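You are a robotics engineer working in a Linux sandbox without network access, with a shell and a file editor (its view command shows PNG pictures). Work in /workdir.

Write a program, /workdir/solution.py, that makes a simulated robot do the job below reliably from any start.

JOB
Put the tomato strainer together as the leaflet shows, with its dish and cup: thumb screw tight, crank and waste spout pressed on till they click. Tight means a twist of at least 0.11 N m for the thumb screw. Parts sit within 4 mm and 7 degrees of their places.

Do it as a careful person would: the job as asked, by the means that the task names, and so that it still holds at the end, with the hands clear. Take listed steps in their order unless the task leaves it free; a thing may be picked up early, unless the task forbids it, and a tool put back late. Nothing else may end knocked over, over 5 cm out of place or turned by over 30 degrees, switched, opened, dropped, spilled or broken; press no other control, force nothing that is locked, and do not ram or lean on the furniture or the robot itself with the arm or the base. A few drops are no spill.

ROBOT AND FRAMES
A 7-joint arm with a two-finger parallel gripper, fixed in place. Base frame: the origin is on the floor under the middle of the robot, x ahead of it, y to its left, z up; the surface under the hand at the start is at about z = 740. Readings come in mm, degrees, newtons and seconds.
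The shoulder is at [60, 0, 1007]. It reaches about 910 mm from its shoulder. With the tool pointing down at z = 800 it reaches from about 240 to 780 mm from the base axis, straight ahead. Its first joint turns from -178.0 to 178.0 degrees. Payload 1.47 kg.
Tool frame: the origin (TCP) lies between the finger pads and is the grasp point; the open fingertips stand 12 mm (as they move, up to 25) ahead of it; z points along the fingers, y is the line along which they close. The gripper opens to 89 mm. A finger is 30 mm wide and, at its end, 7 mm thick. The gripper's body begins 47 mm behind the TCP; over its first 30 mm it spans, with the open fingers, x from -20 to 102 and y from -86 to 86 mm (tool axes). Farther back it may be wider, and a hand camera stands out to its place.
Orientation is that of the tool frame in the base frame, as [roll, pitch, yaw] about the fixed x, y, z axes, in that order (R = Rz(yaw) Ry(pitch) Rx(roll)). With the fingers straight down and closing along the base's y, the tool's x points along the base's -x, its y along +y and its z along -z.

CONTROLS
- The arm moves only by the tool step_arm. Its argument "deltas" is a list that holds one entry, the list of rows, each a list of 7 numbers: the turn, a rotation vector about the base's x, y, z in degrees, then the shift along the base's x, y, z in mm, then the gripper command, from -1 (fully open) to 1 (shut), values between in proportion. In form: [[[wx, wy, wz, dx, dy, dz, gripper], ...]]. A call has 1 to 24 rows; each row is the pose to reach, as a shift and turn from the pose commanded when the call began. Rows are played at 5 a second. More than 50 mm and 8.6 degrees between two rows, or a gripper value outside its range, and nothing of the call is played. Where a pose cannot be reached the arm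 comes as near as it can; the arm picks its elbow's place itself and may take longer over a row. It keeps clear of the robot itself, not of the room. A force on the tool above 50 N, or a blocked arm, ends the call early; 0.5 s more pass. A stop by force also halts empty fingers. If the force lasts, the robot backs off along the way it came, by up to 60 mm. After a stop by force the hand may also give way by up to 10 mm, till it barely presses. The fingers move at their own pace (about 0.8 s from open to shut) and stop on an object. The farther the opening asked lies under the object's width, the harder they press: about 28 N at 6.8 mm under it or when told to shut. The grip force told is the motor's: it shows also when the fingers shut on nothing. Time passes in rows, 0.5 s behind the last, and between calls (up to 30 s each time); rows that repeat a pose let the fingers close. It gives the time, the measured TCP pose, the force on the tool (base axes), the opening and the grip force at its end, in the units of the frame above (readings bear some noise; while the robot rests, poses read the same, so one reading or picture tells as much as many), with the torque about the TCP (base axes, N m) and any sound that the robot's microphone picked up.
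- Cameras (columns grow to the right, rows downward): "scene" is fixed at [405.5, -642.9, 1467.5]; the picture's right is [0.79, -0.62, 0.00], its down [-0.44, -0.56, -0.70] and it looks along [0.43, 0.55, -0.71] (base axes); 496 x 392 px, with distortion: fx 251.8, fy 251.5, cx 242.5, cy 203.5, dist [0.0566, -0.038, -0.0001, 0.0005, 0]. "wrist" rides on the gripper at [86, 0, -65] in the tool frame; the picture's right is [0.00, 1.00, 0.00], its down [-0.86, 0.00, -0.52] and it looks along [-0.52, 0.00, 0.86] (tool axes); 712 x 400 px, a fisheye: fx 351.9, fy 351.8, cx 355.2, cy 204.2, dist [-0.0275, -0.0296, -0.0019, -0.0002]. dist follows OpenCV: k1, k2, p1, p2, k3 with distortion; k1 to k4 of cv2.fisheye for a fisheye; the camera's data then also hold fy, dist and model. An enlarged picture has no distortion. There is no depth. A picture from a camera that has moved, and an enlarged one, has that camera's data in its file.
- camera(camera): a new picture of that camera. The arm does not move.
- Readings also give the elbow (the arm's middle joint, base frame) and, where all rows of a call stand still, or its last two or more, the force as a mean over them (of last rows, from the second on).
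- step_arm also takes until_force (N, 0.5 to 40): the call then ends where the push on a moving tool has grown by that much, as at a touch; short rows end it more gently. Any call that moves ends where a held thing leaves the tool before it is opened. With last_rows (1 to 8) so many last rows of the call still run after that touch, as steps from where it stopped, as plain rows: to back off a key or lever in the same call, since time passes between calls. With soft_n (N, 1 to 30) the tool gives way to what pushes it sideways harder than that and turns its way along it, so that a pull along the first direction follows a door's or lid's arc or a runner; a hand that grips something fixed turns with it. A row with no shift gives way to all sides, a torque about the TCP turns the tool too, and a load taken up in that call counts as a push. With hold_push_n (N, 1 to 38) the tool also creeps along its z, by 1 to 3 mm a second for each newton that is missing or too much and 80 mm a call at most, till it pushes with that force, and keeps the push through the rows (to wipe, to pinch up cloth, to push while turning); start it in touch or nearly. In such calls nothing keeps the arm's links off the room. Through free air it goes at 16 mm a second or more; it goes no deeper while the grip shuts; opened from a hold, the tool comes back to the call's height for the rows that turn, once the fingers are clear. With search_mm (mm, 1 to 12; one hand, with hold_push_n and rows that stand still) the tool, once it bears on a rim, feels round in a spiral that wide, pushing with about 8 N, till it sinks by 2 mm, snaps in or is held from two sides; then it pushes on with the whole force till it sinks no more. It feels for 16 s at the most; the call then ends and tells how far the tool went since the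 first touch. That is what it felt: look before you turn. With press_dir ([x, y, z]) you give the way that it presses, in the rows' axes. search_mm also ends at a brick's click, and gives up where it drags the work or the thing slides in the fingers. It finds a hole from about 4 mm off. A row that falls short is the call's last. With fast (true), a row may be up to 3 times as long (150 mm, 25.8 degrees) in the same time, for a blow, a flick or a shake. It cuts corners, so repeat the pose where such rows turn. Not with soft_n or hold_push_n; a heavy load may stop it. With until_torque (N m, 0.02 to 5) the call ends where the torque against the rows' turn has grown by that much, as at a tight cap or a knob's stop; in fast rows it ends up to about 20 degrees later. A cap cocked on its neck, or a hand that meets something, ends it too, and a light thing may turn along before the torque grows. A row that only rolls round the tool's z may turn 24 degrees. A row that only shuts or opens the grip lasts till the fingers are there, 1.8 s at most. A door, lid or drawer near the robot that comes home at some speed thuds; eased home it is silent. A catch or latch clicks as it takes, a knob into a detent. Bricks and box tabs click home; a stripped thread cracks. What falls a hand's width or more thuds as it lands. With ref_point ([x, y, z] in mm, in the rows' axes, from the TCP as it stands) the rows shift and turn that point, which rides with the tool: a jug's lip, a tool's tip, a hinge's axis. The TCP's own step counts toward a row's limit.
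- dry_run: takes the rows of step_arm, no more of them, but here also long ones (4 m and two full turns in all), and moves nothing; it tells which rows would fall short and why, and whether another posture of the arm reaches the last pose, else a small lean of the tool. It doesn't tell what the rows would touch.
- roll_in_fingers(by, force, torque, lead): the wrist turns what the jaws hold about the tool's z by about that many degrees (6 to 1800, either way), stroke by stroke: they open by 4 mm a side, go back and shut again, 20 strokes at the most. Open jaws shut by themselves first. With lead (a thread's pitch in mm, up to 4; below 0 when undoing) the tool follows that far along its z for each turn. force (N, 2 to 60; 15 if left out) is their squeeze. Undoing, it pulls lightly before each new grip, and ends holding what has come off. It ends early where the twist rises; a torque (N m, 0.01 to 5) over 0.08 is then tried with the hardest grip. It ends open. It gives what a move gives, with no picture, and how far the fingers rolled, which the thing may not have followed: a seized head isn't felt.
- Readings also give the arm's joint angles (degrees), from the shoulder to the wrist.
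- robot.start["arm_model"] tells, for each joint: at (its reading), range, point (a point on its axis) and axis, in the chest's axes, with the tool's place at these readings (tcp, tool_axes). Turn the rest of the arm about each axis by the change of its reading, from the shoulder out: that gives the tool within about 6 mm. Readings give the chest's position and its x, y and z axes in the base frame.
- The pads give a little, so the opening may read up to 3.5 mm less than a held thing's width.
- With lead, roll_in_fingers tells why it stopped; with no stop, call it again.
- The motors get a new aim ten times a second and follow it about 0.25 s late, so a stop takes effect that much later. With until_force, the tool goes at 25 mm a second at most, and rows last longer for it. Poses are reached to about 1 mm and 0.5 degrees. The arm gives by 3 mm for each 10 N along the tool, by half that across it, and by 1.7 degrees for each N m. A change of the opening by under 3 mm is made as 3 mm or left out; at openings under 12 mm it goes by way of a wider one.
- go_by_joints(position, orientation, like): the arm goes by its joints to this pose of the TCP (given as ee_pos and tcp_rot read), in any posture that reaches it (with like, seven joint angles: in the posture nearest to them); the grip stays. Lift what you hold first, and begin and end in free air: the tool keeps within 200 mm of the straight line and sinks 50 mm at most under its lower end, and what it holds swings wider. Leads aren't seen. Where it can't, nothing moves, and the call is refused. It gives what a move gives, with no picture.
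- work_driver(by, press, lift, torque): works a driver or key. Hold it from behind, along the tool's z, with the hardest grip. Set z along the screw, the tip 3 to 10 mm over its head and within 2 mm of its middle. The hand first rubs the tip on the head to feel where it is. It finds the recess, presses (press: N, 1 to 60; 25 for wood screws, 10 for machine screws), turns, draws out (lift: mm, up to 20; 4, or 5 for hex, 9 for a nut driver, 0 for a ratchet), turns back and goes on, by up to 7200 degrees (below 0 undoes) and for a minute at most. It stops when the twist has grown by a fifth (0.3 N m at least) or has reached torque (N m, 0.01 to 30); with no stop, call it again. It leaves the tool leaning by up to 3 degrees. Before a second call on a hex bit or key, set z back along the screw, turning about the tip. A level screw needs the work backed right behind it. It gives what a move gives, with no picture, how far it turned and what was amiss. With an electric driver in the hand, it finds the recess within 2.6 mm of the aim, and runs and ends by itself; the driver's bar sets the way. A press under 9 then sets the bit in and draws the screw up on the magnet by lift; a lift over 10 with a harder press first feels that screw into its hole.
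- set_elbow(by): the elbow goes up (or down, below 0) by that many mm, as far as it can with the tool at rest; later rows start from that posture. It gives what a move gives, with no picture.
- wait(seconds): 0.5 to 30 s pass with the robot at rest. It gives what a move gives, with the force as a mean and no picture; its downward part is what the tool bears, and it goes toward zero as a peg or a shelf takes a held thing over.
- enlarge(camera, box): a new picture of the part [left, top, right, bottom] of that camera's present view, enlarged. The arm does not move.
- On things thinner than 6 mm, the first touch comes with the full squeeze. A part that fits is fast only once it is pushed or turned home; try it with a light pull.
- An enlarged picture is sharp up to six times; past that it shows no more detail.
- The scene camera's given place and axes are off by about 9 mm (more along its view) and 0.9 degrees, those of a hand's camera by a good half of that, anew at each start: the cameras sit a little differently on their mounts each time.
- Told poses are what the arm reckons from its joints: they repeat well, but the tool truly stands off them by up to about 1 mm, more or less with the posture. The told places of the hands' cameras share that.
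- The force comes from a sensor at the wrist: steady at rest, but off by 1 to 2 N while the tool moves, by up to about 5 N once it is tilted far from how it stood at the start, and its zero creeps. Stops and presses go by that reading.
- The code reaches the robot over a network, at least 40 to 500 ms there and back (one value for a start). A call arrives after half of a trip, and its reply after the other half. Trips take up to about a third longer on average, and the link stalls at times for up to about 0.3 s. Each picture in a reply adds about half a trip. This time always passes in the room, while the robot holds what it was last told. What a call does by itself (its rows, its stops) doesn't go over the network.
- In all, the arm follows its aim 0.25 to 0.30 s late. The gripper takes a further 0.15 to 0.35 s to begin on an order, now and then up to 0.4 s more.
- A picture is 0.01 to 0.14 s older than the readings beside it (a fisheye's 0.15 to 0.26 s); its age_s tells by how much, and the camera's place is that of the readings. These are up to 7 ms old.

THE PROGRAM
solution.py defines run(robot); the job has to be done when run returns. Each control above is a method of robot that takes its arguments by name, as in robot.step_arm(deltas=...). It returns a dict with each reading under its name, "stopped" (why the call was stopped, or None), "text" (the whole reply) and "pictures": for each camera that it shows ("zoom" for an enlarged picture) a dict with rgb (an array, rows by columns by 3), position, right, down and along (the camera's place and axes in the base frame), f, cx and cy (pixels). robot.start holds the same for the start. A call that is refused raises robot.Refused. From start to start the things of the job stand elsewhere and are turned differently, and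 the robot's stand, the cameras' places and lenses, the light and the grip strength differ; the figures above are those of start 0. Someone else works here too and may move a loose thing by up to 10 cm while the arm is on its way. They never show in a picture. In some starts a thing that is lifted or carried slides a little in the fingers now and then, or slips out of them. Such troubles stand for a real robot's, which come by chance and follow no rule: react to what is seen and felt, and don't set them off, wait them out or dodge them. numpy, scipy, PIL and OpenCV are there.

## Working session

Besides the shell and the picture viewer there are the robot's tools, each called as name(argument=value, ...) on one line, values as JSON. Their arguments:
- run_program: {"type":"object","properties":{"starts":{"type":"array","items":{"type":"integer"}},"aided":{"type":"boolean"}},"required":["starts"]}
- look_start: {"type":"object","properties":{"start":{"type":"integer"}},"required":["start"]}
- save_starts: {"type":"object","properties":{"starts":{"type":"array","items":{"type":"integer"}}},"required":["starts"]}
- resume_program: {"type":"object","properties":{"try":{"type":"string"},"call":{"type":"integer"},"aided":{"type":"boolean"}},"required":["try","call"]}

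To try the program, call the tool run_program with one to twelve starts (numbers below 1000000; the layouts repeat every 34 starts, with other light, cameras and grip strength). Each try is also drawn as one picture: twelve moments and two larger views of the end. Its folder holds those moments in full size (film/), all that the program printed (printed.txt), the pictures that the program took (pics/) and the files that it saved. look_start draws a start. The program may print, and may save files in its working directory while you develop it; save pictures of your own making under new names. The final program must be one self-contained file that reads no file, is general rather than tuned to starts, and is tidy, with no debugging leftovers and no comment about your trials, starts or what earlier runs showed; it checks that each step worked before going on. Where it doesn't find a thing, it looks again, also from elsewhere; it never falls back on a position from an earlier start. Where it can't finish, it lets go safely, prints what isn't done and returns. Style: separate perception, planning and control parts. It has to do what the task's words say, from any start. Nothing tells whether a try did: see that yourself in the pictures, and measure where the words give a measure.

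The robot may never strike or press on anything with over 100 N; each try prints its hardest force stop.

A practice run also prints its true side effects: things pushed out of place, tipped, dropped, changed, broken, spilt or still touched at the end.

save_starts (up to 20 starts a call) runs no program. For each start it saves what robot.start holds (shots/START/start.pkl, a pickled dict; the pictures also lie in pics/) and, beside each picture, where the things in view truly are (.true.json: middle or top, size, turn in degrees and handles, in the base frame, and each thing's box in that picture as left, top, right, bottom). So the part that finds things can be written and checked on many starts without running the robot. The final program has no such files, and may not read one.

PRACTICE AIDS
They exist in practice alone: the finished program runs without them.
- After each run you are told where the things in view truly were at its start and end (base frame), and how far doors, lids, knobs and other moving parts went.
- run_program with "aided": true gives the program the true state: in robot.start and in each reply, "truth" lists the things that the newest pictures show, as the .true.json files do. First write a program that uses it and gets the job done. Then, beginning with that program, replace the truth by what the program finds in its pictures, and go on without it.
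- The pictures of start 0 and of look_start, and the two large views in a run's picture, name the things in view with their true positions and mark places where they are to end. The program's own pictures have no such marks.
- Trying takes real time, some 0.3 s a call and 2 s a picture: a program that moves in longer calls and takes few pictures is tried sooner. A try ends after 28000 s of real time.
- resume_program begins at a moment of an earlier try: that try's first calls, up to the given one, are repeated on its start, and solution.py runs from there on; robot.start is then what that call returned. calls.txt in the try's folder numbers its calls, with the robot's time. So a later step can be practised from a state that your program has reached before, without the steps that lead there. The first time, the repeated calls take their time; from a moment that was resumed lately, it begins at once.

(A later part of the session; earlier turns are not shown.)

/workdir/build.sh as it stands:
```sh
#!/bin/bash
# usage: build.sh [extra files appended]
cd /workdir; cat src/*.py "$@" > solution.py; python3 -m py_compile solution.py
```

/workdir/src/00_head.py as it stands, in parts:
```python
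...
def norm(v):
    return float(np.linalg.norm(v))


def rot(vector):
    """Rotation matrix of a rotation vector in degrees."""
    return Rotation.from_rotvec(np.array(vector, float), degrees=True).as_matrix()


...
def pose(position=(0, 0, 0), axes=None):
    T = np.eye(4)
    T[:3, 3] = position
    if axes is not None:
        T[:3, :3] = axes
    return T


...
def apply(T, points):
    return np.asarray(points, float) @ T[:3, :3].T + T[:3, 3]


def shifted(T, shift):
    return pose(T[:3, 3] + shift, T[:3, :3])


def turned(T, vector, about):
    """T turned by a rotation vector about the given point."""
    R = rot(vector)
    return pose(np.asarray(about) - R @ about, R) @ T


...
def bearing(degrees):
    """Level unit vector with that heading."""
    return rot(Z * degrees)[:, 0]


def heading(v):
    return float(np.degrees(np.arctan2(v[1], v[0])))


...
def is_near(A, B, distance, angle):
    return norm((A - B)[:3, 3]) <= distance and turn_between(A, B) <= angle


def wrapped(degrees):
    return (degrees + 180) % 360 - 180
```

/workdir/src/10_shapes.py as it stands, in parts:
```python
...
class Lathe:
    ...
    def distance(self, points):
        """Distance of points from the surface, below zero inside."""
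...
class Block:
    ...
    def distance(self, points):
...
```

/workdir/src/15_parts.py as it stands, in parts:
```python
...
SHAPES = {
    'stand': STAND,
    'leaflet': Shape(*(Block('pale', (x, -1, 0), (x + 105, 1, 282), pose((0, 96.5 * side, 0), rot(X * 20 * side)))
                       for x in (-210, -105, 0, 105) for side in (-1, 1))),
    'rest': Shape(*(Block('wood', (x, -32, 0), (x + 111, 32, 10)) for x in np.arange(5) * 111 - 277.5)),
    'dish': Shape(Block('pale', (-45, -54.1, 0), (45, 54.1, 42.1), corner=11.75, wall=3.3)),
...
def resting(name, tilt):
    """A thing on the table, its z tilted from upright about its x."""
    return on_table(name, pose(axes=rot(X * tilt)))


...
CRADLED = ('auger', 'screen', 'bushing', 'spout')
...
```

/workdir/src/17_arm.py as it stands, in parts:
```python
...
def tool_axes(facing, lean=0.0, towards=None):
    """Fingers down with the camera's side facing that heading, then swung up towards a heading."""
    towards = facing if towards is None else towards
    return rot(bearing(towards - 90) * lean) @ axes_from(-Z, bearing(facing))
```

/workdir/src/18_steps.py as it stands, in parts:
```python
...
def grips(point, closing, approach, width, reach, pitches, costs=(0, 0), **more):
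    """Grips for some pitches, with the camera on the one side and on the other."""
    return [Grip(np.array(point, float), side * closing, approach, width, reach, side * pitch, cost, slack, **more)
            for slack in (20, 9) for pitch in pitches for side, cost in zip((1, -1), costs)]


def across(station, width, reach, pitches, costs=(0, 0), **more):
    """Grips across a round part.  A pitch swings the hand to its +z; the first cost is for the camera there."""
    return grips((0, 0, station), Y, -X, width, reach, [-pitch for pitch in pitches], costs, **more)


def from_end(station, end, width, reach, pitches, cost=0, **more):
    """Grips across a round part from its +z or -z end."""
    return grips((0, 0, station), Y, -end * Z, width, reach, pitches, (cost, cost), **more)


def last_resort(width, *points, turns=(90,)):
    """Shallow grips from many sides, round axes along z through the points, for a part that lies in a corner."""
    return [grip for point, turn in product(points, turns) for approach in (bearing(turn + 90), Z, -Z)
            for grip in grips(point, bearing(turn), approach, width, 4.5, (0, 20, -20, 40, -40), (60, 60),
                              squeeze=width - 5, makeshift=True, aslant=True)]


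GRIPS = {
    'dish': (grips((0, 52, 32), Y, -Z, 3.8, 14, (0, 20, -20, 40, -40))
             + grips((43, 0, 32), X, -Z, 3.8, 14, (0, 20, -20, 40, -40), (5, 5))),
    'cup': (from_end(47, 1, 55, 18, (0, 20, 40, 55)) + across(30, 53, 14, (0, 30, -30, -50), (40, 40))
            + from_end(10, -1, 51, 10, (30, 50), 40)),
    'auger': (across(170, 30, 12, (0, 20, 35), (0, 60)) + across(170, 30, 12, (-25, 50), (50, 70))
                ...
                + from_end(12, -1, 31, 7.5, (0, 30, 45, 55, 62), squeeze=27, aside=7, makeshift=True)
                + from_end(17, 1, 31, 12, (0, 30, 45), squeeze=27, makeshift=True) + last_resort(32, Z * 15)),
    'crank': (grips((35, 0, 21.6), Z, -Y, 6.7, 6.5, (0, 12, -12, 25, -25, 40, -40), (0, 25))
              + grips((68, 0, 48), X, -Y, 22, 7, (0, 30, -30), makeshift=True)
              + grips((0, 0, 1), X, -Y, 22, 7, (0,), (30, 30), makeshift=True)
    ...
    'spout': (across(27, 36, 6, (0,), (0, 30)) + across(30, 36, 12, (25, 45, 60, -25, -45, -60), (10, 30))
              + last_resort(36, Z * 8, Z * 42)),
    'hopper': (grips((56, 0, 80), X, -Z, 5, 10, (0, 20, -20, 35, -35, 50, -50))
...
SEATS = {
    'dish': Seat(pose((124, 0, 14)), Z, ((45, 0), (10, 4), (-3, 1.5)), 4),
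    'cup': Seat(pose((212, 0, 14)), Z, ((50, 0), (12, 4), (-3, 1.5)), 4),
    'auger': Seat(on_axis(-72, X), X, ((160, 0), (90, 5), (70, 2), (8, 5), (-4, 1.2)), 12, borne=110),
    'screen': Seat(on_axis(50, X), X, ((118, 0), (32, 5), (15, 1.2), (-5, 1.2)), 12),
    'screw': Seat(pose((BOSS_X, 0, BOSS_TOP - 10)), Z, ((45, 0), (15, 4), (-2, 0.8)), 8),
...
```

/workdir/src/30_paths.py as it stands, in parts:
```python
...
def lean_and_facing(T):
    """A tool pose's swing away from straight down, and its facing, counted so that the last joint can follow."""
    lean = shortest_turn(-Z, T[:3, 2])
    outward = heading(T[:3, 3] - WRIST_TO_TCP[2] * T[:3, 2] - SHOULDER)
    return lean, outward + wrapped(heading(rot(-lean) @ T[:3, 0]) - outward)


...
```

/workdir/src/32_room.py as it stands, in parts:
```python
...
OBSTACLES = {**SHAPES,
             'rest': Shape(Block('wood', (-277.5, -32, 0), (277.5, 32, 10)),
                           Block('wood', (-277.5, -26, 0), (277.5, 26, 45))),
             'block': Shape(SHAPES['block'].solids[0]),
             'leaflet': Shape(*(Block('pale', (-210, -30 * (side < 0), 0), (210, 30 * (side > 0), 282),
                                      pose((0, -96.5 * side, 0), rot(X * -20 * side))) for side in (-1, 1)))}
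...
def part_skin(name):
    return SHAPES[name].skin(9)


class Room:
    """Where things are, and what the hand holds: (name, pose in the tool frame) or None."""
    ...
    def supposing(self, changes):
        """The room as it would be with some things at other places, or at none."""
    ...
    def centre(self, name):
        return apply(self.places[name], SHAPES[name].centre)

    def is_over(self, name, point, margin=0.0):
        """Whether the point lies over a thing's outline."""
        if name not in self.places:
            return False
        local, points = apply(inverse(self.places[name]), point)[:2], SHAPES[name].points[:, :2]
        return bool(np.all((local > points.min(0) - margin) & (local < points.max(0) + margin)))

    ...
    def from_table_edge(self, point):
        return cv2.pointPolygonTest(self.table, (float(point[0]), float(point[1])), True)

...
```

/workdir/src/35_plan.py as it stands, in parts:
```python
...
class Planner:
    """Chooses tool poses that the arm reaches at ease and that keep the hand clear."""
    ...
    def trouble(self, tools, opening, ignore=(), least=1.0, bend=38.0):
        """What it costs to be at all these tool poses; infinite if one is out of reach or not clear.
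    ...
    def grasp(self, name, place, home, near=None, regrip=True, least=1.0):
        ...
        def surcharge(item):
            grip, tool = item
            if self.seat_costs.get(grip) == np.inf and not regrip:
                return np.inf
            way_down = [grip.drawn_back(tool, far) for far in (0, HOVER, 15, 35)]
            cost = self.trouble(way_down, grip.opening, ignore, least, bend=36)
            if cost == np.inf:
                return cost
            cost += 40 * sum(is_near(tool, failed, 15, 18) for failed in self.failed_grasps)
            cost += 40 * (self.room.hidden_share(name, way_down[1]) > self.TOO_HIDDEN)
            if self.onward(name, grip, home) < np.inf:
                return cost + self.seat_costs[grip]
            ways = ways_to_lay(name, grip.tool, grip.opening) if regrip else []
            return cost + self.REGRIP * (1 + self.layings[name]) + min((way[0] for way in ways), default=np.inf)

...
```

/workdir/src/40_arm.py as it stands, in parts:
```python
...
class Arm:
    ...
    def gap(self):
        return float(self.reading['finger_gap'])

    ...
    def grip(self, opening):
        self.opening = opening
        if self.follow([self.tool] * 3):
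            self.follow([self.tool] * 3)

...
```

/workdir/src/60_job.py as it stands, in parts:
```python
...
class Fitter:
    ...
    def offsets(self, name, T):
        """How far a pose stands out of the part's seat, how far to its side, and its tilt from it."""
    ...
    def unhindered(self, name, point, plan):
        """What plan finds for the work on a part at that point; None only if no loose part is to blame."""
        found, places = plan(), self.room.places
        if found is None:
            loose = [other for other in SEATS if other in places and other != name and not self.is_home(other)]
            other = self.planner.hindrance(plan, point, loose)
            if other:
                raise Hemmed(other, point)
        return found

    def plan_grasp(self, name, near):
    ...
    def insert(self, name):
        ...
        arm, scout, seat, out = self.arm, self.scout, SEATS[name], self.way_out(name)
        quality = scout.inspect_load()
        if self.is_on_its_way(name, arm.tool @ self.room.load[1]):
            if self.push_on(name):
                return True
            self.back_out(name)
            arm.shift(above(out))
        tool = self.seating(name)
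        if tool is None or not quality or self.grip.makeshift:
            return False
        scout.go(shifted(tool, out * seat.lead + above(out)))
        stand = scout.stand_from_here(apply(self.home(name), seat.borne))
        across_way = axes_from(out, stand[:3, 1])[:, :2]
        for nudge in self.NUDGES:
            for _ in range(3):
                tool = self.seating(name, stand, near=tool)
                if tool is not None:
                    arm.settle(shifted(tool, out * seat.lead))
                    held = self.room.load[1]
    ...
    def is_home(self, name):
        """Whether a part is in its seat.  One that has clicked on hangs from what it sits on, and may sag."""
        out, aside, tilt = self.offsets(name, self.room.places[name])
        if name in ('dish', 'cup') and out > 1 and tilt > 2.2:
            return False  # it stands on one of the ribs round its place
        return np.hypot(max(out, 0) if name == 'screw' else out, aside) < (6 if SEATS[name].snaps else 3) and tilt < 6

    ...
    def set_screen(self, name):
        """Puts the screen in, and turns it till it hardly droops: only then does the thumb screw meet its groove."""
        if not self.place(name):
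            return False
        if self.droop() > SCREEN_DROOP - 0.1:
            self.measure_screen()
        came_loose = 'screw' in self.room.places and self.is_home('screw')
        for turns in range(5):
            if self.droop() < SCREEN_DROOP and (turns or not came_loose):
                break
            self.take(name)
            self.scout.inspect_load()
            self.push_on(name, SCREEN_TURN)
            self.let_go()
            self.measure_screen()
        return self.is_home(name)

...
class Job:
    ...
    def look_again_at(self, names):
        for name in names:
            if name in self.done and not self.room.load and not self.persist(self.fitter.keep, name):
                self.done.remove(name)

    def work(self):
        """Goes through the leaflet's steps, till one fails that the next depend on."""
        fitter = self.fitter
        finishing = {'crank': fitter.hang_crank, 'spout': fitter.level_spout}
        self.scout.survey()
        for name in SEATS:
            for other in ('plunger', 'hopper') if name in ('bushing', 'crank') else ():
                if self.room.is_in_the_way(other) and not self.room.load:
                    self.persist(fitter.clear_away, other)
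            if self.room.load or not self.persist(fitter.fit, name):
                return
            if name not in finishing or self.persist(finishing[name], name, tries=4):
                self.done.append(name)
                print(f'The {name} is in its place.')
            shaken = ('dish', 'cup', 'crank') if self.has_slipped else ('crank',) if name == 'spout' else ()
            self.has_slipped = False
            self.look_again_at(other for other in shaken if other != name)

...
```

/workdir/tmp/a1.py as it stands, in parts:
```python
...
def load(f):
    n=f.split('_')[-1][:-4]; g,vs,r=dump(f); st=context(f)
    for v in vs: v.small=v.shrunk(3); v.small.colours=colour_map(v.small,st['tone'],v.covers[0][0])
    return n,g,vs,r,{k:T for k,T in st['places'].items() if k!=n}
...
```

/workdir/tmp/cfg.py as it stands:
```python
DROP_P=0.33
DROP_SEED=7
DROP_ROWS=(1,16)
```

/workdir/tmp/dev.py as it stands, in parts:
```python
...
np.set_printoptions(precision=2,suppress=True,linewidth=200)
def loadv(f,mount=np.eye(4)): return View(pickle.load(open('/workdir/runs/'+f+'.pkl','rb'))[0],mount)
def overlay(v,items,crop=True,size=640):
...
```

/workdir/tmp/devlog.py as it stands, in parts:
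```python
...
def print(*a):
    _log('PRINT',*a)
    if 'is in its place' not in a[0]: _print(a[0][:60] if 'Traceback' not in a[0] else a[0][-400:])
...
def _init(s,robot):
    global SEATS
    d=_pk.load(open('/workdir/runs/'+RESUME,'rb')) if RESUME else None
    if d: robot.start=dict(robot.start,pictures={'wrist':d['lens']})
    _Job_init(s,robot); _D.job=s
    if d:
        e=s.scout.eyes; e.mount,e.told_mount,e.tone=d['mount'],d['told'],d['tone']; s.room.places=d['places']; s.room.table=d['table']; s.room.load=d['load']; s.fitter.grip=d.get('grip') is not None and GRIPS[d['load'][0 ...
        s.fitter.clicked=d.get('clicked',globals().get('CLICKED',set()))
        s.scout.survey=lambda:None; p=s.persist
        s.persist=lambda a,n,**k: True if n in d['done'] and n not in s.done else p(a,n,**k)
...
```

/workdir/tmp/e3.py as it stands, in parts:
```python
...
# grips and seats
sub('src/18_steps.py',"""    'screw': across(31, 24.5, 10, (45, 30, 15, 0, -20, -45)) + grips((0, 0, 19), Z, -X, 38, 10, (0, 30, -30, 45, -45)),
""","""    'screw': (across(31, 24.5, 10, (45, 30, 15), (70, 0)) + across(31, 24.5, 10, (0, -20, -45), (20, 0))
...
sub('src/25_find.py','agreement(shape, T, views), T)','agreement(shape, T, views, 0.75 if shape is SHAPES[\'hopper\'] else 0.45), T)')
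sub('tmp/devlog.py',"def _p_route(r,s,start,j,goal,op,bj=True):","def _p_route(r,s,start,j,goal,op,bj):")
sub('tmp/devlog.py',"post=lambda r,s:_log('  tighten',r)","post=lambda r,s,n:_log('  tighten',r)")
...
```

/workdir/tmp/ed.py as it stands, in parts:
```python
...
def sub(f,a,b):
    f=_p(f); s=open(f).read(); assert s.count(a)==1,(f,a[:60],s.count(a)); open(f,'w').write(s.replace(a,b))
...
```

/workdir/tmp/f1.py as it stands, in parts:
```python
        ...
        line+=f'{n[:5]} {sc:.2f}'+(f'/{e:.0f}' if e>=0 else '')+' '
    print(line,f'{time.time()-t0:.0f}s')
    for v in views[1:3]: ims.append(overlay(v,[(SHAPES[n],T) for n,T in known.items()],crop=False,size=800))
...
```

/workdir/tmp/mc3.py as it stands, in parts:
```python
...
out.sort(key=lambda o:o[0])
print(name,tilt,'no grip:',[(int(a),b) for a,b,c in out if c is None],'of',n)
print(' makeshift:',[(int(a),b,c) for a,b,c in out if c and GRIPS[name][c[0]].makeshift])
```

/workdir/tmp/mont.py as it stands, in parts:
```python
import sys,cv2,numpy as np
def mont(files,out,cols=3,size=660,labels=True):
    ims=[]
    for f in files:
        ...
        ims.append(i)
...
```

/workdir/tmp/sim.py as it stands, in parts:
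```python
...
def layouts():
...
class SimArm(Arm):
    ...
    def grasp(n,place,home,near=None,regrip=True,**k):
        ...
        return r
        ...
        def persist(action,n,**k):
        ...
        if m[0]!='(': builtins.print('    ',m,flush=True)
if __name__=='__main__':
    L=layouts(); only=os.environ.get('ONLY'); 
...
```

```bash
cd /workdir/tmp && cat > c246.py <<'E'
from dev import *
def room_of(state):
    d=pickle.load(open('/workdir/runs/'+state,'rb')); room=Room(); room.places=d['places']; room.table=d['table']; return room
if __name__=='__main__':
  room=room_of('060_start246/s0449_plunger.state')
  T=pickle.load(open('/workdir/runs/060_start246/d0479_any_plunger.pkl','rb'))[2][1]
  room.places['plunger']=T; st=room.places['stand']; home=st@SEATS['plunger'].home
  pl=Planner(room)
  for ch in ({},{'hopper':None},{'crank':None},{'hopper':None,'crank':None},{'hopper':None,'crank':None,'stand':shifted(st,Y*-400)},{'leaflet':None}):
    with room.supposing(ch):
        c,r=pl.grasp('plunger',T,home); print(list(ch),c,r and (GRIPS['plunger'].index(r[0]),r[1][:3,3],lean_and_facing(r[1])))
  print({n:room.centre(n).round() for n in room.places})
  room=room_of('060_start244/s0281_bushing.state')
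  T=pickle.load(open('/workdir/runs/060_start244/d0315_any_bushing.pkl','rb'))[2][1]
  room.places['bushing']=T; st=room.places['stand']; home=st@SEATS['bushing'].home
  pl=Planner(room)
  print({n:room.centre(n).round() for n in room.places})
  for ch in ({},{'hopper':None},{'leaflet':None},{'hopper':None,'plunger':None,'leaflet':None}):
    with room.supposing(ch):
        c,r=pl.grasp('bushing',T,home); print(list(ch),c,r and (GRIPS['bushing'].index(r[0]),r[1][:3,3],lean_and_facing(r[1])))
E
OMP_NUM_THREADS=1 python3 -u c246.py
```

```text
[] inf None
['hopper'] 311.23033079823404 (20, array([755.48, 369.82, 772.61]), (array([  5.39, -26.77,   0.  ]), 11.37654091582355))
['crank'] inf None
['hopper', 'crank'] 311.23033079823404 (20, array([755.48, 369.82, 772.61]), (array([  5.39, -26.77,   0.  ]), 11.37654091582355))
['hopper', 'crank', 'stand'] 295.80376592624594 (32, array([707.21, 360.11, 778.15]), (array([  5.39, -26.77,   0.  ]), 11.376540915823533))
['leaflet'] inf None
{'stand': array([619., 171., 818.]), 'leaflet': array([ 910., -101.,  873.]), 'rest': array([486.,  70., 745.]), 'block': array([449., 573., 752.]), 'plunger': array([702., 359., 758.]), 'dish': array([618., 145., 775.]), 'cup': array([618.,  58., 781.]), 'auger': array([619., 228., 844.]), 'screen': array([618., 163., 844.]), 'screw': array([620., 207., 887.]), 'bushing': array([619., 313., 845.]), 'crank': array([619., 358., 809.]), 'spout': array([619.,  95., 843.]), 'hopper': array([619., 269., 923.])}
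{'stand': array([620.,  21., 818.]), 'leaflet': array([ 921., -205.,  873.]), 'rest': array([430., -90., 745.]), 'block': array([450., 423., 752.]), 'plunger': array([458., 581., 804.]), 'spout': array([ 442., -332.,  786.]), 'crank': array([562., 295., 751.]), 'bushing': array([724., 464., 755.]), 'dish': array([620.,  -4., 776.]), 'cup': array([621., -93., 779.]), 'auger': array([620.,  78., 844.]), 'screen': array([620.,  14., 843.]), 'screw': array([620.,  57., 888.]), 'hopper': array([600., 450., 784.])}
[] inf None
['hopper'] inf None
['leaflet'] inf None
['hopper', 'plunger', 'leaflet'] inf None
```

```bash
cd /workdir/tmp && cat > mc4.py <<'E'
# parts in odd attitudes round the carry line: which have no grip?  python3 mc4.py n seed name:tilt ...
from sim import *
L=layouts(); keys=[k for k in sorted(L)]
n,seed=int(sys.argv[1]),int(sys.argv[2])
for arg in sys.argv[3:]:
  name,tilt=arg.split(':'); tilt=float(tilt)
  rng=np.random.default_rng(seed); out=[]; t0=time.time()
  while len(out)<n:
    s=keys[rng.integers(len(keys))]; room=Room(); room.places={k:v.copy() for k,v in L[s][0].items()}; room.table=L[s][1]
    st=room.places['stand']; c0=room.centre(name); c1=apply(st@SEATS[name].home,SHAPES[name].centre)
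    for o in SEATS:
        if o==name: break
        room.places[o]=st@SEATS[o].home
    room.places.pop(name)
    T=turned(resting(name,tilt),Z*rng.uniform(0,360),(0,0,0))
    c=c0+(c1-c0)*rng.uniform(0,1)+rng.normal(0,110,3); T=shifted(T,(c-apply(T,SHAPES[name].centre))*(1,1,0)); pts=apply(T,part_skin(name))
    for o in SEATS:
        if o!=name and o in room.places and list(SEATS).index(o)>list(SEATS).index(name) and o not in CRADLED: room.places.pop(o)
    if room.gap(pts,('table',))<1 or room.is_over('rest',c,5) or room.is_over('leaflet',c,20) or room.from_table_edge(c)<30: continue
    room.places[name]=T
    pl=Planner(room); home=st@SEATS[name].home
    cost,r=pl.grasp(name,T,home)
    if r is None: cost,r=pl.grasp(name,T,home,least=-1.5)
    why=''
    if r is None:
        with room.supposing({k:None for k in room.places if k not in (name,'stand')}|{'stand':shifted(st,Z*-600)}):
            why='far' if Planner(room).trouble([pose(c*(1,1,0)+Z*790,tool_axes(heading(c),0))],40)==np.inf else 'near'
        near=min((o for o in room.places if o!=name),key=lambda o:OBSTACLES[o].distance(room.places[o],pts).min())
        why+=f' {near} {OBSTACLES[near].distance(room.places[near],pts).min():.0f}'
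    out.append((round(norm(c[:2])),round(wrapped(heading(T[:3,2])-heading(c))),r is None,why))
  out.sort()
  print(name,tilt,'no grip:',sum(o[2] for o in out),'of',n,f'{time.time()-t0:.0f}s',[(int(a),b,w) for a,b,c,w in out if c])
E
(OMP_NUM_THREADS=1 timeout 550 python3 -u mc4.py 40 1 bushing:90 bushing:180 bushing:0 spout:90 spout:0 screw:90 screw:180 > /tmp/a.txt 2>&1 &) ; OMP_NUM_THREADS=1 timeout 550 python3 -u mc4.py 40 1 plunger:92.3 hopper:59.5 crank:90 crank:-90 screen:98.6 auger:95.8 cup:86.7 > /tmp/b.txt 2>&1; cat /tmp/a.txt /tmp/b.txt
```

```text
Traceback (most recent call last):
  File "/workdir/tmp/mc4.py", line 10, in <module>
    st=room.places['stand']; c0=room.centre(name); c1=apply(st@SEATS[name].home,SHAPES[name].centre)
                                ~~~~~~~~~~~^^^^^^
  File "/workdir/src/32_room.py", line 42, in centre
    return apply(self.places[name], SHAPES[name].centre)
                 ~~~~~~~~~~~^^^^^^
KeyError: 'bushing'
plunger 92.3 no grip: 3 of 40 32s [(901, -169, 'far stand 116'), (934, -82, 'far block 189'), (943, 143, 'far stand 123')]
hopper 59.5 no grip: 7 of 40 21s [(765, 7, 'far stand 53'), (791, 28, 'far stand 25'), (825, 1, 'far stand 40'), (844, 29, 'far crank 41'), (860, -68, 'far crank 149'), (927, 101, 'far crank 193'), (989, 144, 'far stand 130')]
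crank 90.0 no grip: 0 of 40 18s []
crank -90.0 no grip: 0 of 40 11s []
screen 98.6 no grip: 0 of 40 11s []
auger 95.8 no grip: 0 of 40 16s []
cup 86.7 no grip: 2 of 40 21s [(872, -112, 'far stand 128'), (888, -67, 'far leaflet 2')]
```

```bash
cd /workdir/tmp && sed -i "s/keys=\[k for k in sorted(L)\]/keys=[k for k in sorted(L) if all(n in L[k][0] for n in SEATS)]/" mc4.py && (OMP_NUM_THREADS=1 timeout 550 python3 -u mc4.py 80 1 bushing:90 bushing:180 bushing:0 spout:90 spout:0 screw:90 screw:180 > /tmp/a.txt 2>&1 &) ; OMP_NUM_THREADS=1 timeout 550 python3 -u mc4.py 100 2 plunger:92.3 hopper:59.5 plunger:0 hopper:180 crank:90 > /tmp/b.txt 2>&1; sleep 20; cat /tmp/a.txt /tmp/b.txt
```

```text
bushing 90.0 no grip: 3 of 80 34s [(431, -131, 'near rest 4'), (656, 141, 'near stand 1'), (756, 97, 'near stand 2')]
plunger 92.3 no grip: 11 of 100 98s [(792, 56, 'far stand 1'), (826, 26, 'far stand 58'), (839, 11, 'far stand 76'), (858, -1, 'far stand 97'), (903, 106, 'far crank 217'), (905, -50, 'far leaflet 81'), (913, -97, 'far block 138'), (929, -103, 'far stand 138'), (934, -104, 'far stand 264'), (954, -44, 'far stand 180'), (970, -151, 'far crank 203')]
hopper 59.5 no grip: 20 of 100 68s [(708, 21, 'far stand 30'), (785, 14, 'far stand 53'), (798, 27, 'far stand 9'), (826, 0, 'far leaflet 4'), (844, 5, 'far stand 124'), (847, -6, 'far stand 53'), (861, -67, 'far stand 55'), (874, -64, 'far crank 75'), (900, -64, 'far block 117'), (906, 56, 'far stand 109'), (919, -72, 'far stand 94'), (940, -47, 'far leaflet 29'), (940, 23, 'far stand 176'), (944, 39, 'far crank 194'), (952, 99, 'far stand 155'), (976, 116, 'far stand 197'), (988, -81, 'far crank 240'), (989, -58, 'far crank 254'), (1005, -99, 'far stand 184'), (1043, -123, 'far stand 267')]
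plunger 0.0 no grip: 2 of 100 153s [(929, -29, 'far stand 153'), (970, -34, 'far crank 248')]
hopper 180.0 no grip: 10 of 100 106s [(940, -47, 'far leaflet 43'), (940, 23, 'far stand 163'), (944, 39, 'far crank 182'), (952, 99, 'far stand 151'), (955, 155, 'far crank 229'), (976, 116, 'far stand 199'), (988, -81, 'far block 240'), (989, -58, 'far crank 240'), (1005, -99, 'far stand 183'), (1043, -123, 'far stand 280')]
crank 90.0 no grip: 6 of 100 48s [(862, -137, 'far stand 97'), (890, -135, 'far stand 122'), (897, -125, 'far stand 195'), (920, -106, 'far stand 163'), (929, -52, 'far leaflet 143'), (973, -149, 'far block 199')]
```

```bash
sleep 30; cat /tmp/a.txt; ps aux | grep mc4 | head -3
```

```text
bushing 90.0 no grip: 3 of 80 34s [(431, -131, 'near rest 4'), (656, 141, 'near stand 1'), (756, 97, 'near stand 2')]
agent    20027  0.0  0.0   7696  3116 ?        S    07:09   0:00 timeout 550 python3 -u mc4.py 80 1 bushing:90 bushing:180 bushing:0 spout:90 spout:0 screw:90 screw:180
agent    20050  0.0  0.0   4320  2656 ?        S    07:18   0:00 grep mc4
```

```bash
pkill -f mc4.py; cd /workdir/tmp && cat > h5.py <<'E'
from c246 import *
room=room_of('060_start244/s0281_bushing.state'); st=room.places['stand']
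room.places={'stand':shifted(st,Y*-500)}
def table(name,tilt,gs,fars,angs):
    GRIPS[name]=gs
    for far in fars:
        row=[]
        for a in angs:
            T=resting(name,tilt); T=turned(T,Z*(30+a-heading(T[:3,2])),(0,0,0)); T=shifted(T,(far*bearing(30)-apply(T,SHAPES[name].centre))*(1,1,0))
            pl=Planner(room); pl.onward=lambda *a:0; pl.seat_costs={g:0 for g in gs}
            c,r=pl.grasp(name,T,st)
            row.append('  -' if r is None else f'{gs.index(r[0]):3d}')
        print(far,' '.join(row))
if __name__=='__main__':
    angs=range(0,181,20)
    g0=GRIPS['hopper']; print(len(g0))
    table('hopper',59.5,g0,(780,810,840,870,900,930),angs)
    extra=across(8,48,12,(-25,-35),makeshift=True)+across(6,36,6,(0,-12,-25,-35),makeshift=True)+across(20,48,8,(0,-12,-25),makeshift=True)+last_resort(48,Z*20)+last_resort(36,Z*6)
    table('hopper',59.5,g0+extra,(780,810,840,870,900,930),angs)
    g0=GRIPS['bushing']; print(len(g0))
    table('bushing',90,g0,(780,810,840,870,900,930),angs)
    table('bushing',90,g0+grips((0,0,10.5),Z,-X,21,7,(0,25,-25,45,-45),squeeze=18,makeshift=True),(780,810,840,870,900,930),angs)
E
OMP_NUM_THREADS=1 python3 -u h5.py
```

```text
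44
780  36  28  28  28  28  12  12  12  11  11
810  28  28  28  28  13  12  12  12  12  11
840  28  28  28  30  13  13  12  12  12  12
870  28  28  28   -   -  13  12  12   8   8
900  28  28  30   -   -   -   8   8   8   8
930  36  30   -   -   -   -   8   4   4   4
780  36  28  28  28  28  12  12  12  11  11
810  28  28  28  28  13  12  12  12  12  11
840  28  28  28  30  13  13  12  12  12  12
870  28  28  52  58  84  13  12  12   8   8
900  52  52  30  58   -   -   8   8   8   8
930  36  30  58   -   -   -   8   4   4   4
128
780  20  20  20  20   0  17  19  19  19  19
810  20  20  20  20   0  17  19  19  19  19
840  20  20  20  22  70  73  73  19  19  19
870  20  43  22  74   -   -  77  77  19  19
900  43  43  24   -   -   -   -  77  77  77
930   -   -   -   -   -   -   -   -   -   -
780  20  20 129 129 129 129 129 129 129  19
810  20  20 129 129 129 129 129 129  19  19
840  20  20  20 129 129 129 129 129  19  19
870  20  43  22 133 129 129 129 133  19  19
900  43  43  24 133 133 133 133  77  77  77
930   -   -   -   -   - 133   -   -   -   -
```

```bash
cd /workdir && cat src/40_arm.py src/45_eyes.py src/33_route.py
```

```text
# =============================================================================
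# Control: the arm
# =============================================================================

class Arm:
    """Moves the tool, and keeps the newest readings and what has been heard."""
    ROWS = 24

    def __init__(self, robot):
        self.robot, self.reading = robot, robot.start
        self.opening = FULL_OPENING
        self.heard = ''

    def note(self, reply):
        self.reading = reply
        self.heard += ' '.join(line for line in reply['text'].splitlines() if 'heard' in line)
        if 'left the tool' in (reply['stopped'] or ''):
            self.rest()  # till the empty fingers have closed
        return reply['stopped']

    @property
    def tool(self):
        axes = Rotation.from_euler('xyz', self.reading['tcp_rot'], degrees=True).as_matrix()
        return pose(self.reading['ee_pos'], axes)

    @property
    def joints(self):
        return np.array(self.reading['joint angles'], float)

    @property
    def gap(self):
        return float(self.reading['finger_gap'])

    @property
    def force(self):
        return np.array(self.reading['ft_force'], float)

    @property
    def is_holding(self):
        return self.gap > 1.2 and self.reading['finger_force'] > 1.2

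    @property
    def heard_click(self):
        return 'snap' in self.heard or 'click' in self.heard

    def rest(self, seconds=0.5):
        self.note(self.robot.wait(seconds=seconds))

    def follow(self, poses, **options):
        """Goes through the poses, five a second.  Returns why it stopped early, or None."""
        command = float(np.clip(1 - 2 * self.opening / FULL_OPENING, -1, 1))
        before = self.force
        for first in range(0, len(poses), self.ROWS):
            if norm(self.force - before) > options.get('until_force', np.inf):
                return 'the push has grown'
            start = self.tool
            rows = [[*rotvec(T[:3, :3] @ start[:3, :3].T), *(T[:3, 3] - start[:3, 3]), command]
                    for T in poses[first:first + self.ROWS]]
            stopped = self.note(self.robot.step_arm(deltas=[np.round(rows, 4).tolist()], **options))
            if stopped:
                return stopped
        return None

    def move(self, *targets, stride=30.0, **options):
        return self.follow(path_through([self.tool, *targets], stride), **options)

    def shift(self, shift, stride=20.0, **options):
        return self.move(shifted(self.tool, shift), stride=stride, **options)

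    def settle(self, *targets):
        """Goes to a near pose as exactly as the arm can, and comes to rest."""
        return self.follow(path_through([self.tool, *targets], 15) + [targets[-1]] * 2)

    def swing(self, target, joints):
        return self.note(self.robot.go_by_joints(position=target[:3, 3].tolist(),
                                                 orientation=roll_pitch_yaw(target[:3, :3]), like=joints.tolist()))

    def grip(self, opening):
        self.opening = opening
        if self.follow([self.tool] * 3):
            self.follow([self.tool] * 3)

    def roll(self, degrees, torque, pitch):
        """Screws in what lies between the fingers.  Returns why it stopped, or None; it ends open."""
        stopped = self.note(self.robot.roll_in_fingers(by=degrees, force=15, torque=torque, lead=pitch))
        self.opening = max(self.gap, 36)
        return stopped


# =============================================================================
# Control: the hand's camera
# =============================================================================

class Eyes:
    """Takes pictures with the hand's camera."""
    FIELD = (75, 0), (635, 400)  # the part of the fisheye's picture that enlarges well

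    def __init__(self, arm, room):
        self.arm, self.room = arm, room
        self.lens = arm.robot.start['pictures']['wrist']
        told = pose(self.lens['position'], axes_from(self.lens['along'], self.lens['right']))
        self.told_mount = self.mount = inverse(arm.tool) @ told
        self.tone = None

    def lens_here(self):
        return View(self.lens, self.arm.tool, self.mount)

    def sees(self, points):
        pixels = self.lens_here().project(points)
        return np.all(pixels == np.clip(pixels, *self.FIELD), axis=1).mean() > 0.8

    def view(self, picture):
        axes = axes_from(picture['along'], picture['right']) @ self.told_mount[:3, :3].T
        tool = pose(self.arm.tool[:3, 3], axes)
        return View(picture, tool, self.mount, [(hand_shape(self.arm.gap), tool)])

    def tell_colours(self, views):
        for view in views:
            view.colours = colour_map(view, self.tone, view.covers[0][0])
        return views

    def wide(self):
        self.arm.rest()
        return self.view(self.arm.robot.camera(camera='wrist')['pictures']['wrist'])

    def close(self, name, points, margin=14.0):
        """An enlarged picture of some points of a thing, with a margin (mm) round them."""
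        self.arm.rest()
        lens = self.lens_here()
        pixels = np.clip(lens.project(points), *self.FIELD)
        half = np.maximum(np.ptp(pixels, axis=0) / 2 + margin * lens.scale_at(points.mean(0)), 60)
        middle = (pixels.min(0) + pixels.max(0)) / 2
        box = np.clip([middle - half, middle + half], *self.FIELD).round().astype(int).ravel().tolist()
        view = self.view(self.arm.robot.enlarge(camera='wrist', box=box)['pictures']['zoom'])
        things = {other: T for other, T in self.room.places.items() if other in SEATS or other == 'stand'}
        if self.room.load:
            things[self.room.load[0]] = view.tool @ self.room.load[1]
        sample = points[::len(points) // 150 + 1]
        view.covers += [(SHAPES[other], T) for other, T in things.items()
                        if other != name and SHAPES[other].hides(T, sample, view.eye).any()]
        return view


class Router:
    """Finds a clear way of the hand to a goal: the cheapest chain of legs between stations strewn round both ends.

    A leg is (the poses to go through, the joint angles at the last, whether the joints lead).  It is
    a line, a curve such as evenly turning joints would draw, or a swing of the joints themselves.
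    """
    STOP_COST, HEADROOM = 150.0, 150.0

    def __init__(self, room, start, joints, goal, opening, chance):
        self.room, self.opening, self.joints = room, opening, joints
        self.stations = [start, goal, *self.strewn(start, goal, chance)]
        self.spots = np.array([coordinates(T) for T in self.stations])
        gaps = np.array([room.clearance(start, opening, joints), room.clearance(goal, opening)])
        self.least = np.minimum(gaps - 1, 0.7 * gaps)
        self.posture = lru_cache(None)(self.posture)

    def height(self, tool):
        return self.room.hand_points(tool, self.opening)[:, 2].min() - TABLE

    def strewn(self, start, goal, chance):
        """Poses over both ends, along the way that the joints would take, before the goal, and at random."""
        steps = [0 * Z] + [60 * bearing(turn) for turn in range(0, 360, 90)]
        for end, lift, step in product((start, goal), (30, 65, 110, 160, 230), steps):
            yield shifted(end, Z * lift + step)
        for joints, lift in product(np.linspace(self.joints, best_posture(goal), 6)[1:-1], (0, 70, 150)):
            yield shifted(tool_pose(joints), Z * lift)
        a, b = coordinates(start), coordinates(goal)
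        for far, turn in product((110, 160, 210), range(-60, 61, 30)) if self.room.load else ():
            T = shifted(goal, far * bearing(heading(a - b) + turn))
            yield from (T, shifted(T, Z * (Room.MARGIN + 3 - self.height(T))))
        for count in range(130):
            position = a[:3] + chance.uniform(-0.1, 1.1) * (b - a)[:3] + chance.normal(0, 100, 3)
            turn = a[3:] + np.clip(chance.uniform(-0.3, 1.3), 0, 1) * (b - a)[3:]
            lean = turn[:2] + chance.normal(0, 22, 2) * (count % 4 == 0)
            T = pose(position, rot((*lean, 0)) @ tool_axes(turn[2]))
            height = Room.MARGIN + 3 + 300 * chance.uniform() ** (2 if self.room.load else 1)
            yield shifted(T, Z * (height - self.height(T)))

    def hazard(self, tool):
        """The empty hand does well to pass over all loose parts; a load, to stay low and well over the table."""
        if not self.room.load:
            return 1 + 3 * np.clip((self.HEADROOM - self.height(tool)) / 60, 0, 1)
        name, held = self.room.load
        points = apply(tool @ held, SHAPES[name].points)
        fall = max(points[:, 2].min() - TABLE, 0)
        return 1 + fall / 100 + 6 * fall / max(self.room.from_table_edge(points.mean(0)) + 10, 5)

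    def is_clear(self, tool, joints):
        """Whether a pose keeps the margin, which narrows to the ends."""
        far = np.linalg.norm((self.spots[:2] - coordinates(tool)) * AS_LENGTH, axis=1)
        margin = min(Room.MARGIN, *(self.least + 0.12 * np.maximum(far - 25, 0)))
        return joints is not None and tool[2, 2] < 0.5 and self.room.clearance(tool, self.opening, joints) >= margin

    def posture(self, station):
        joints = best_posture(self.stations[station])
        return joints if self.is_clear(self.stations[station], joints) else None

    def tracked(self, joints, poses):
        """The leg through the poses, as a list; None if it isn't clear or the arm can't follow it."""
        steps = []
        for T in path_through([tool_pose(joints), *poses], 20, 6):
            joints = followed(joints, T)
            if joints is None:
                return None
            steps.append((T, joints))
        return [(poses, joints, False)] if all(self.is_clear(*step) for step in coarse_first(steps)) else None

    def line(self, joints, station):
        return self.tracked(joints, [self.stations[station]])

    def curve(self, joints, station):
        poses = [tool_pose(angles) for angles in evenly(joints, self.posture(station))[1:-1:2]]
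        return self.tracked(joints, poses + [self.stations[station]])

    def swing(self, joints, station):
        """Legs that are each as direct as the robot wants them; None if the way isn't clear."""
        steps = [(tool_pose(angles), angles) for angles in evenly(joints, self.posture(station))]
        ends = [steps[i] for i in breaks_in(np.array([T[:3, 3] for T, _ in steps]))]
        if any(is_cramped(angles) for _, angles in ends):  # the robot might pick another posture, and so another way
            return self.curve(joints, station)
        if not all(self.is_clear(*step) for step in coarse_first(steps[1:-1])):
            return None
        return [([T], angles, True) for T, angles in ends]

    def way(self, manner, strain):
        """A list of legs in that manner, or None.  strain: how much more awkward than need be the arm may arrive."""
        hazards = np.array([self.hazard(T) for T in self.stations])
        steps = np.abs(self.spots[:, None] - self.spots) * AS_LENGTH
        lengths = np.linalg.norm(steps, axis=2)
        if self.room.load:  # it goes level and rises late, rather than aslant
            lengths = np.linalg.norm(np.delete(steps, 2, axis=2), axis=2) + 0.5 * steps[..., 2]
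        costs = lengths * (hazards[:, None] + hazards) / 2 + self.STOP_COST
        limit = awkwardness(best_posture(self.stations[1])) + strain

        @lru_cache(None)
        def legs(chain):
            """The legs along a chain of stations; its first link that fails is struck off."""
            before = legs(chain[:-1]) if len(chain) > 2 else []
            if before is None:
                return None
            a, b = chain[-2:]
            is_step = min(a, b) < 2 and is_near(self.stations[a], self.stations[b], 240, 30)
            more = (Router.line if is_step else manner)(self, before[-1][1] if before else self.joints, b)
            if more is None or (b == 1 and awkwardness(more[-1][1]) > limit):
                costs[a, b] = np.inf
                return None
            return before + more

        for _ in range(700):
            chain = cheapest_chain(costs)
            blocked = [station for station in chain[1:] if self.posture(station) is None]
            costs[:, blocked] = np.inf
            if not chain or (not blocked and legs(chain)):
                return legs(chain) if chain else None
        return None
```

```bash
cd /workdir/tmp && cat ed.py && cat > e61.py <<'E'
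from ed import *
sub('18_steps',"""                + from_end(17, 1, 31, 12, (0, 30, 45), squeeze=27, makeshift=True) + last_resort(32, Z * 15)),""",
"""                + from_end(17, 1, 31, 12, (0, 30, 45), squeeze=27, makeshift=True)
                + grips((0, 0, 10.5), Z, -X, 21, 7, (0,), (30, 30), squeeze=18, makeshift=True)
                + last_resort(32, Z * 15)),""")
sub('18_steps',"""              + last_resort(36, Z * 8, Z * 42)),""",
"""              + grips((0, 0, 25), Z, -X, 50, 7, (0,), (30, 30), makeshift=True) + last_resort(36, Z * 8, Z * 42)),""")
sub('35_plan',"""            cost += 40 * sum(is_near(tool, failed, 15, 18) for failed in self.failed_grasps)
""","""            cost += 40 * sum(is_near(tool, failed @ pose(axes=rot(Z * turn)), 15, 18)
                             for failed, turn in product(self.failed_grasps, (0, 180))) ** 2
""")
sub('60_job',"""        \"\"\"What plan finds for the work on a part at that point; None only if no loose part is to blame.\"\"\"
        found, places = plan(), self.room.places
        if found is None:
            loose = [other for other in SEATS if other in places and other != name and not self.is_home(other)]
""","""        \"\"\"What plan finds for the work on a part at that point; None only if no loose part is to blame.

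        The hopper only stands in the throat, and can be lifted off again.
        \"\"\"
        found, places = plan(), self.room.places
        if found is None:
            loose = [other for other in SEATS
                     if other in places and other != name and (other == 'hopper' or not self.is_home(other))]
""")
sub('60_job',"""        if tool is None or not quality or self.grip.makeshift:
            return False
""","""        if tool is None or not quality or self.grip.makeshift or (name == 'plunger' and not self.is_home('hopper')):
            return False
""")
sub('60_job',"""        out, aside, tilt = self.offsets(name, self.room.places[name])
        if name in ('dish', 'cup') and out > 1""","""        if name not in self.room.places:
            return False
        out, aside, tilt = self.offsets(name, self.room.places[name])
        if name in ('dish', 'cup') and out > 1""")
sub('60_job',"""        came_loose = 'screw' in self.room.places and self.is_home('screw')
""","""        came_loose = self.is_home('screw')
""")
sub('60_job',"""            if self.room.load or not self.persist(fitter.fit, name):
                return
""","""            if self.room.load or not self.persist(fitter.fit, name):
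                self.look_again_at(self.BEARERS.get(name, ()))
                return
""")
E
python3 e61.py && cd .. && awk 'length>120' src/*.py; grep -n "" runs/060_start246/calls.txt | sed -n 460,466p | cut -c1-150;  grep -n "" runs/060_start244/calls.txt | sed -n 295,299p | cut -c1-150; grep -n "" runs/060_start245/calls.txt | sed -n 232,236p | cut -c1-150
```

```text
def _p(f): return '/workdir/'+('src/' if f[0].isdigit() else '')+f+('' if '.' in f else '.py')
def sub(f,a,b):
    f=_p(f); s=open(f).read(); assert s.count(a)==1,(f,a[:60],s.count(a)); open(f,'w').write(s.replace(a,b))
def between(f,a,b,new):
    f=_p(f); s=open(f).read(); i=s.index(a); j=s.index(b,i+1) if b else len(s); open(f,'w').write(s[:i]+new+s[j:])
460:460 1136.1 s enlarge
461:461 1140.2 s step_arm
462:462 1141.9 s step_arm
463:463 1143.2 s wait
464:464 1145.4 s step_arm
465:465 1147.8 s wait
466:466 1150.2 s step_arm
295:295 713.6 s step_arm
296:296 714.9 s wait
297:297 716.6 s step_arm
298:298 718.9 s wait
299:299 721.1 s step_arm
232:232 596.7 s step_arm
233:233 597.8 s wait
234:234 599.4 s step_arm
235:235 601.5 s wait
236:236 603.6 s step_arm
```

```bash
cd /workdir/tmp && cat > e62.py <<'E'
from ed import *
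sub('60_job',"""        The hopper only stands in the throat, and can be lifted off again.
        \"\"\"
        found, places = plan(), self.room.places
        if found is None:
            loose = [other for other in SEATS
                     if other in places and other != name and (other == 'hopper' or not self.is_home(other))]
""","""        The hopper only stands in the throat, so it may be lifted off again to get at the plunger.
        \"\"\"
        found, places = plan(), self.room.places
        if found is None:
            loose = [other for other in SEATS if other in places and other != name
                     and (not self.is_home(other) or (name, other) == ('plunger', 'hopper'))]
""")
sub('tmp/devlog.py',"""        s.fitter.clicked=d.get(""","""        for n in globals().get('FORGET',()): s.room.places.pop(n,None)
        s.fitter.clicked=d.get(""")
E
python3 e62.py && cd .. && printf "RESUME='060_start246/s0449_plunger.state'\nFORGET=('plunger',)\n" > tmp/cfg.py && ./build.sh tmp/cfg.py tmp/devlog.py
```

```text
(no output)
```

resume_program(try="060_start246", call=465, aided=true)

```text
start 246: the program ran to its end; ended at 1457 s after 132 calls; force stops 0; side effects: none; picture: runs/061_start246/film.png
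truly, at the start (base frame, mm): pulp dish middle [654.0, -94.0, 761.0], turned 39.0 degrees; skins cup middle [727.0, 122.0, 766.0], turned -71.0 degrees; strainer auger middle [484.0, 165.0, 787.0], turned -88.0 degrees; strainer screen middle [491.0, -48.0, 786.0], turned -88.0 degrees; shaft bushing middle [479.0, 323.0, 786.0], turned -88.0 degrees; strainer hopper middle [762.0, 413.0, 784.0], turned 93.0 degrees; strainer plunger middle [642.0, 470.0, 804.0], turned 180.0 degrees; thumb screw middle [562.0, 648.0, 752.0], turned 144.0 degrees; strainer crank middle [466.0, 425.0, 751.0], turned 170.0 degrees; waste spout middle [496.0, -173.0, 786.0], turned -114.0 degrees; drying rest middle [487.0, 69.0, 763.0], turned -88.0 degrees
truly, at the end (base frame, mm): pulp dish middle [620.0, 145.0, 775.0], turned -90.0 degrees; skins cup middle [620.0, 57.0, 780.0], turned -32.0 degrees; strainer screen middle [621.0, 163.0, 844.0], turned 163.0 degrees; shaft bushing middle [620.0, 311.0, 844.0], turned 5.0 degrees; strainer hopper middle [620.0, 269.0, 923.0], turned 124.0 degrees; strainer plunger middle [621.0, 270.0, 941.0], turned -121.0 degrees; thumb screw middle [620.0, 207.0, 888.0], turned -28.0 degrees; strainer crank middle [620.0, 358.0, 810.0], turned 1.0 degrees; waste spout middle [621.0, 95.0, 843.0], turned 151.0 degrees; drying rest middle [487.0, 69.0, 763.0], turned -88.0 degrees
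Trouble with the plunger: the hopper is in the way.
The strainer is put together.
```

```bash
cd /workdir; grep -vE "lying|held|carry|seated" runs/061_start246/log.txt | cut -c1-170 | head -60
```

```text
[449 0s] PRINT The dish is in its place.
[449 0s] PRINT The cup is in its place.
[449 0s] PRINT The auger is in its place.
[449 0s] PRINT The screen is in its place.
[449 0s] PRINT The screw is in its place.
[449 0s] PRINT The bushing is in its place.
[449 0s] PRINT The crank is in its place.
[449 0s] PRINT The spout is in its place.
[449 0s] STEP keep crank cpu 1
[451 1149s]    TRUTH moved plunger [642.0, 470.0, 804.0] -> [703.0, 359.0, 758.0] 100.0 92
[451 1149s]   hang crank 3.0
[451 1149s]   hung True 3.0
[451 1149s] PRINT The hopper is in its place.
[451 1149s] STEP fit plunger cpu 1
[451 1149s]  search plunger [618.7 269.4 740.2] 2
[462 1169s]    anyhow plunger q=0.66 z [-0.27, 0.36, -0.89] err [-33.9  -2.   76.5] (true [703.0, 359.0, 758.0] 100.0/92)
[462 1169s]    confirm plunger [618.7 269.4 740.2] False
[480 1228s]    anyhow plunger q=0.77 z [0.98, 0.19, -0.06] err [-1.   0.2  1.2] (true [703.0, 359.0, 758.0] 100.0/92)
[480 1228s]    confirm plunger [635.7 369.  760.9] True
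[480 1228s]   grasp plunger cost inf 
[480 1228s]   grasp plunger cost 305  #20 [756. 370. 773.] lean 26>11 face 11
[480 1228s] PRINT Trouble with the plunger: the hopper is in the way.
[480 1228s] STEP clear_away hopper cpu 51
[480 1228s]   grasp hopper cost 7  #0 [646. 220. 973.] lean 0>-171 face 29
[485 1247s]   grasp hopper cost 11  #0 [647. 221. 973.] lean 0>-159 face 30
[489 1257s]   took hopper gap 6.5 23.6
[491 1258s]   laying hopper [ 623. -298.  834.] lean 0>-171 face -30
[498 1280s]    step_arm stopped in row 13: force  [] F [ 0.3  0.2 -0.8] gap 6.5
[502 1285s]   grasp plunger cost 305  #20 [756. 370. 773.] lean 26>11 face 11
[508 1296s]   grasp plunger cost 310  #20 [756. 370. 774.] lean 27>11 face 11
[512 1306s]   took plunger gap 31.2 24.7
[514 1307s]    TRUTH moved plunger [703.0, 359.0, 758.0] -> [703.0, 359.0, 788.0] 100.0 92
[514 1307s]   laying plunger [753. -52. 774.] lean 27>60 face 59
[519 1330s]    step_arm stopped in row 13: force  [] F [-0.3  0.8 -0.4] gap 31.2
[521 1333s] STEP keep hopper cpu 67
[521 1333s]   grasp hopper cost 7  #1 [ 690. -212.  834.] lean 0>158 face -46
[527 1344s]    TRUTH moved plunger [703.0, 359.0, 788.0] -> [725.0, -102.0, 758.0] 149.0 92
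[527 1344s]   grasp hopper cost 11  #1 [ 691. -214.  834.] lean 0>-92 face -49
[531 1354s]   took hopper gap 6.5 22.8
[540 1372s]    stand from here [0.3 0.1 0.3]
[545 1384s]   push hopper True short by -1.0 [604. 323. 974.] lean 0>-23 face 15 F [0.9 0.7 1.1] gap 6.5 j [21. 34. 15. 71. -9. 76. 21.]
[549 1389s]   grasp plunger cost 76  #18 [753. -52. 769.] lean 2>-120 face 60
[554 1400s]   grasp plunger cost 75  #18 [752. -52. 769.] lean 2>-120 face 60
[558 1409s]   took plunger gap 31.2 24.0
[560 1411s]    TRUTH moved plunger [725.0, -102.0, 758.0] -> [724.0, -102.0, 788.0] 149.0 92
[565 1421s]    TRUTH moved plunger [724.0, -102.0, 788.0] -> [620.0, 270.0, 1057.0] -121.0 0
[565 1421s]    stand from here [0. 0. 0.]
[570 1436s]    step_arm stopped in row 18: force  [] F [ 1.5  0.5 -1.7] gap 31.2
[570 1436s]   push plunger True short by 0.4 [625. 258. 998.] lean 90>115 face 115 F [ 1.5  0.5 -1.7] gap 31.2 j [ -21.   62.   42.   65.   48.   94. -113.]
[577 1448s]    TRUTH moved plunger [621.0, 270.0, 1057.0] -> [621.0, 270.0, 941.0] -121.0 0
[577 1448s] PRINT The plunger is in its place.
[581 1456s] PRINT The strainer is put together.
[581 1456s] END cpu 77
```

```bash
cd /workdir && cp -r src src_bak37
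printf "DROP_P=0.33\nDROP_SEED=7\nDROP_ROWS=(1,16)\n" > tmp/cfg.py && ./build.sh tmp/cfg.py tmp/devlog.py tmp/drop.py; awk 'length>120' src/*.py
```

```text
(no output)
```

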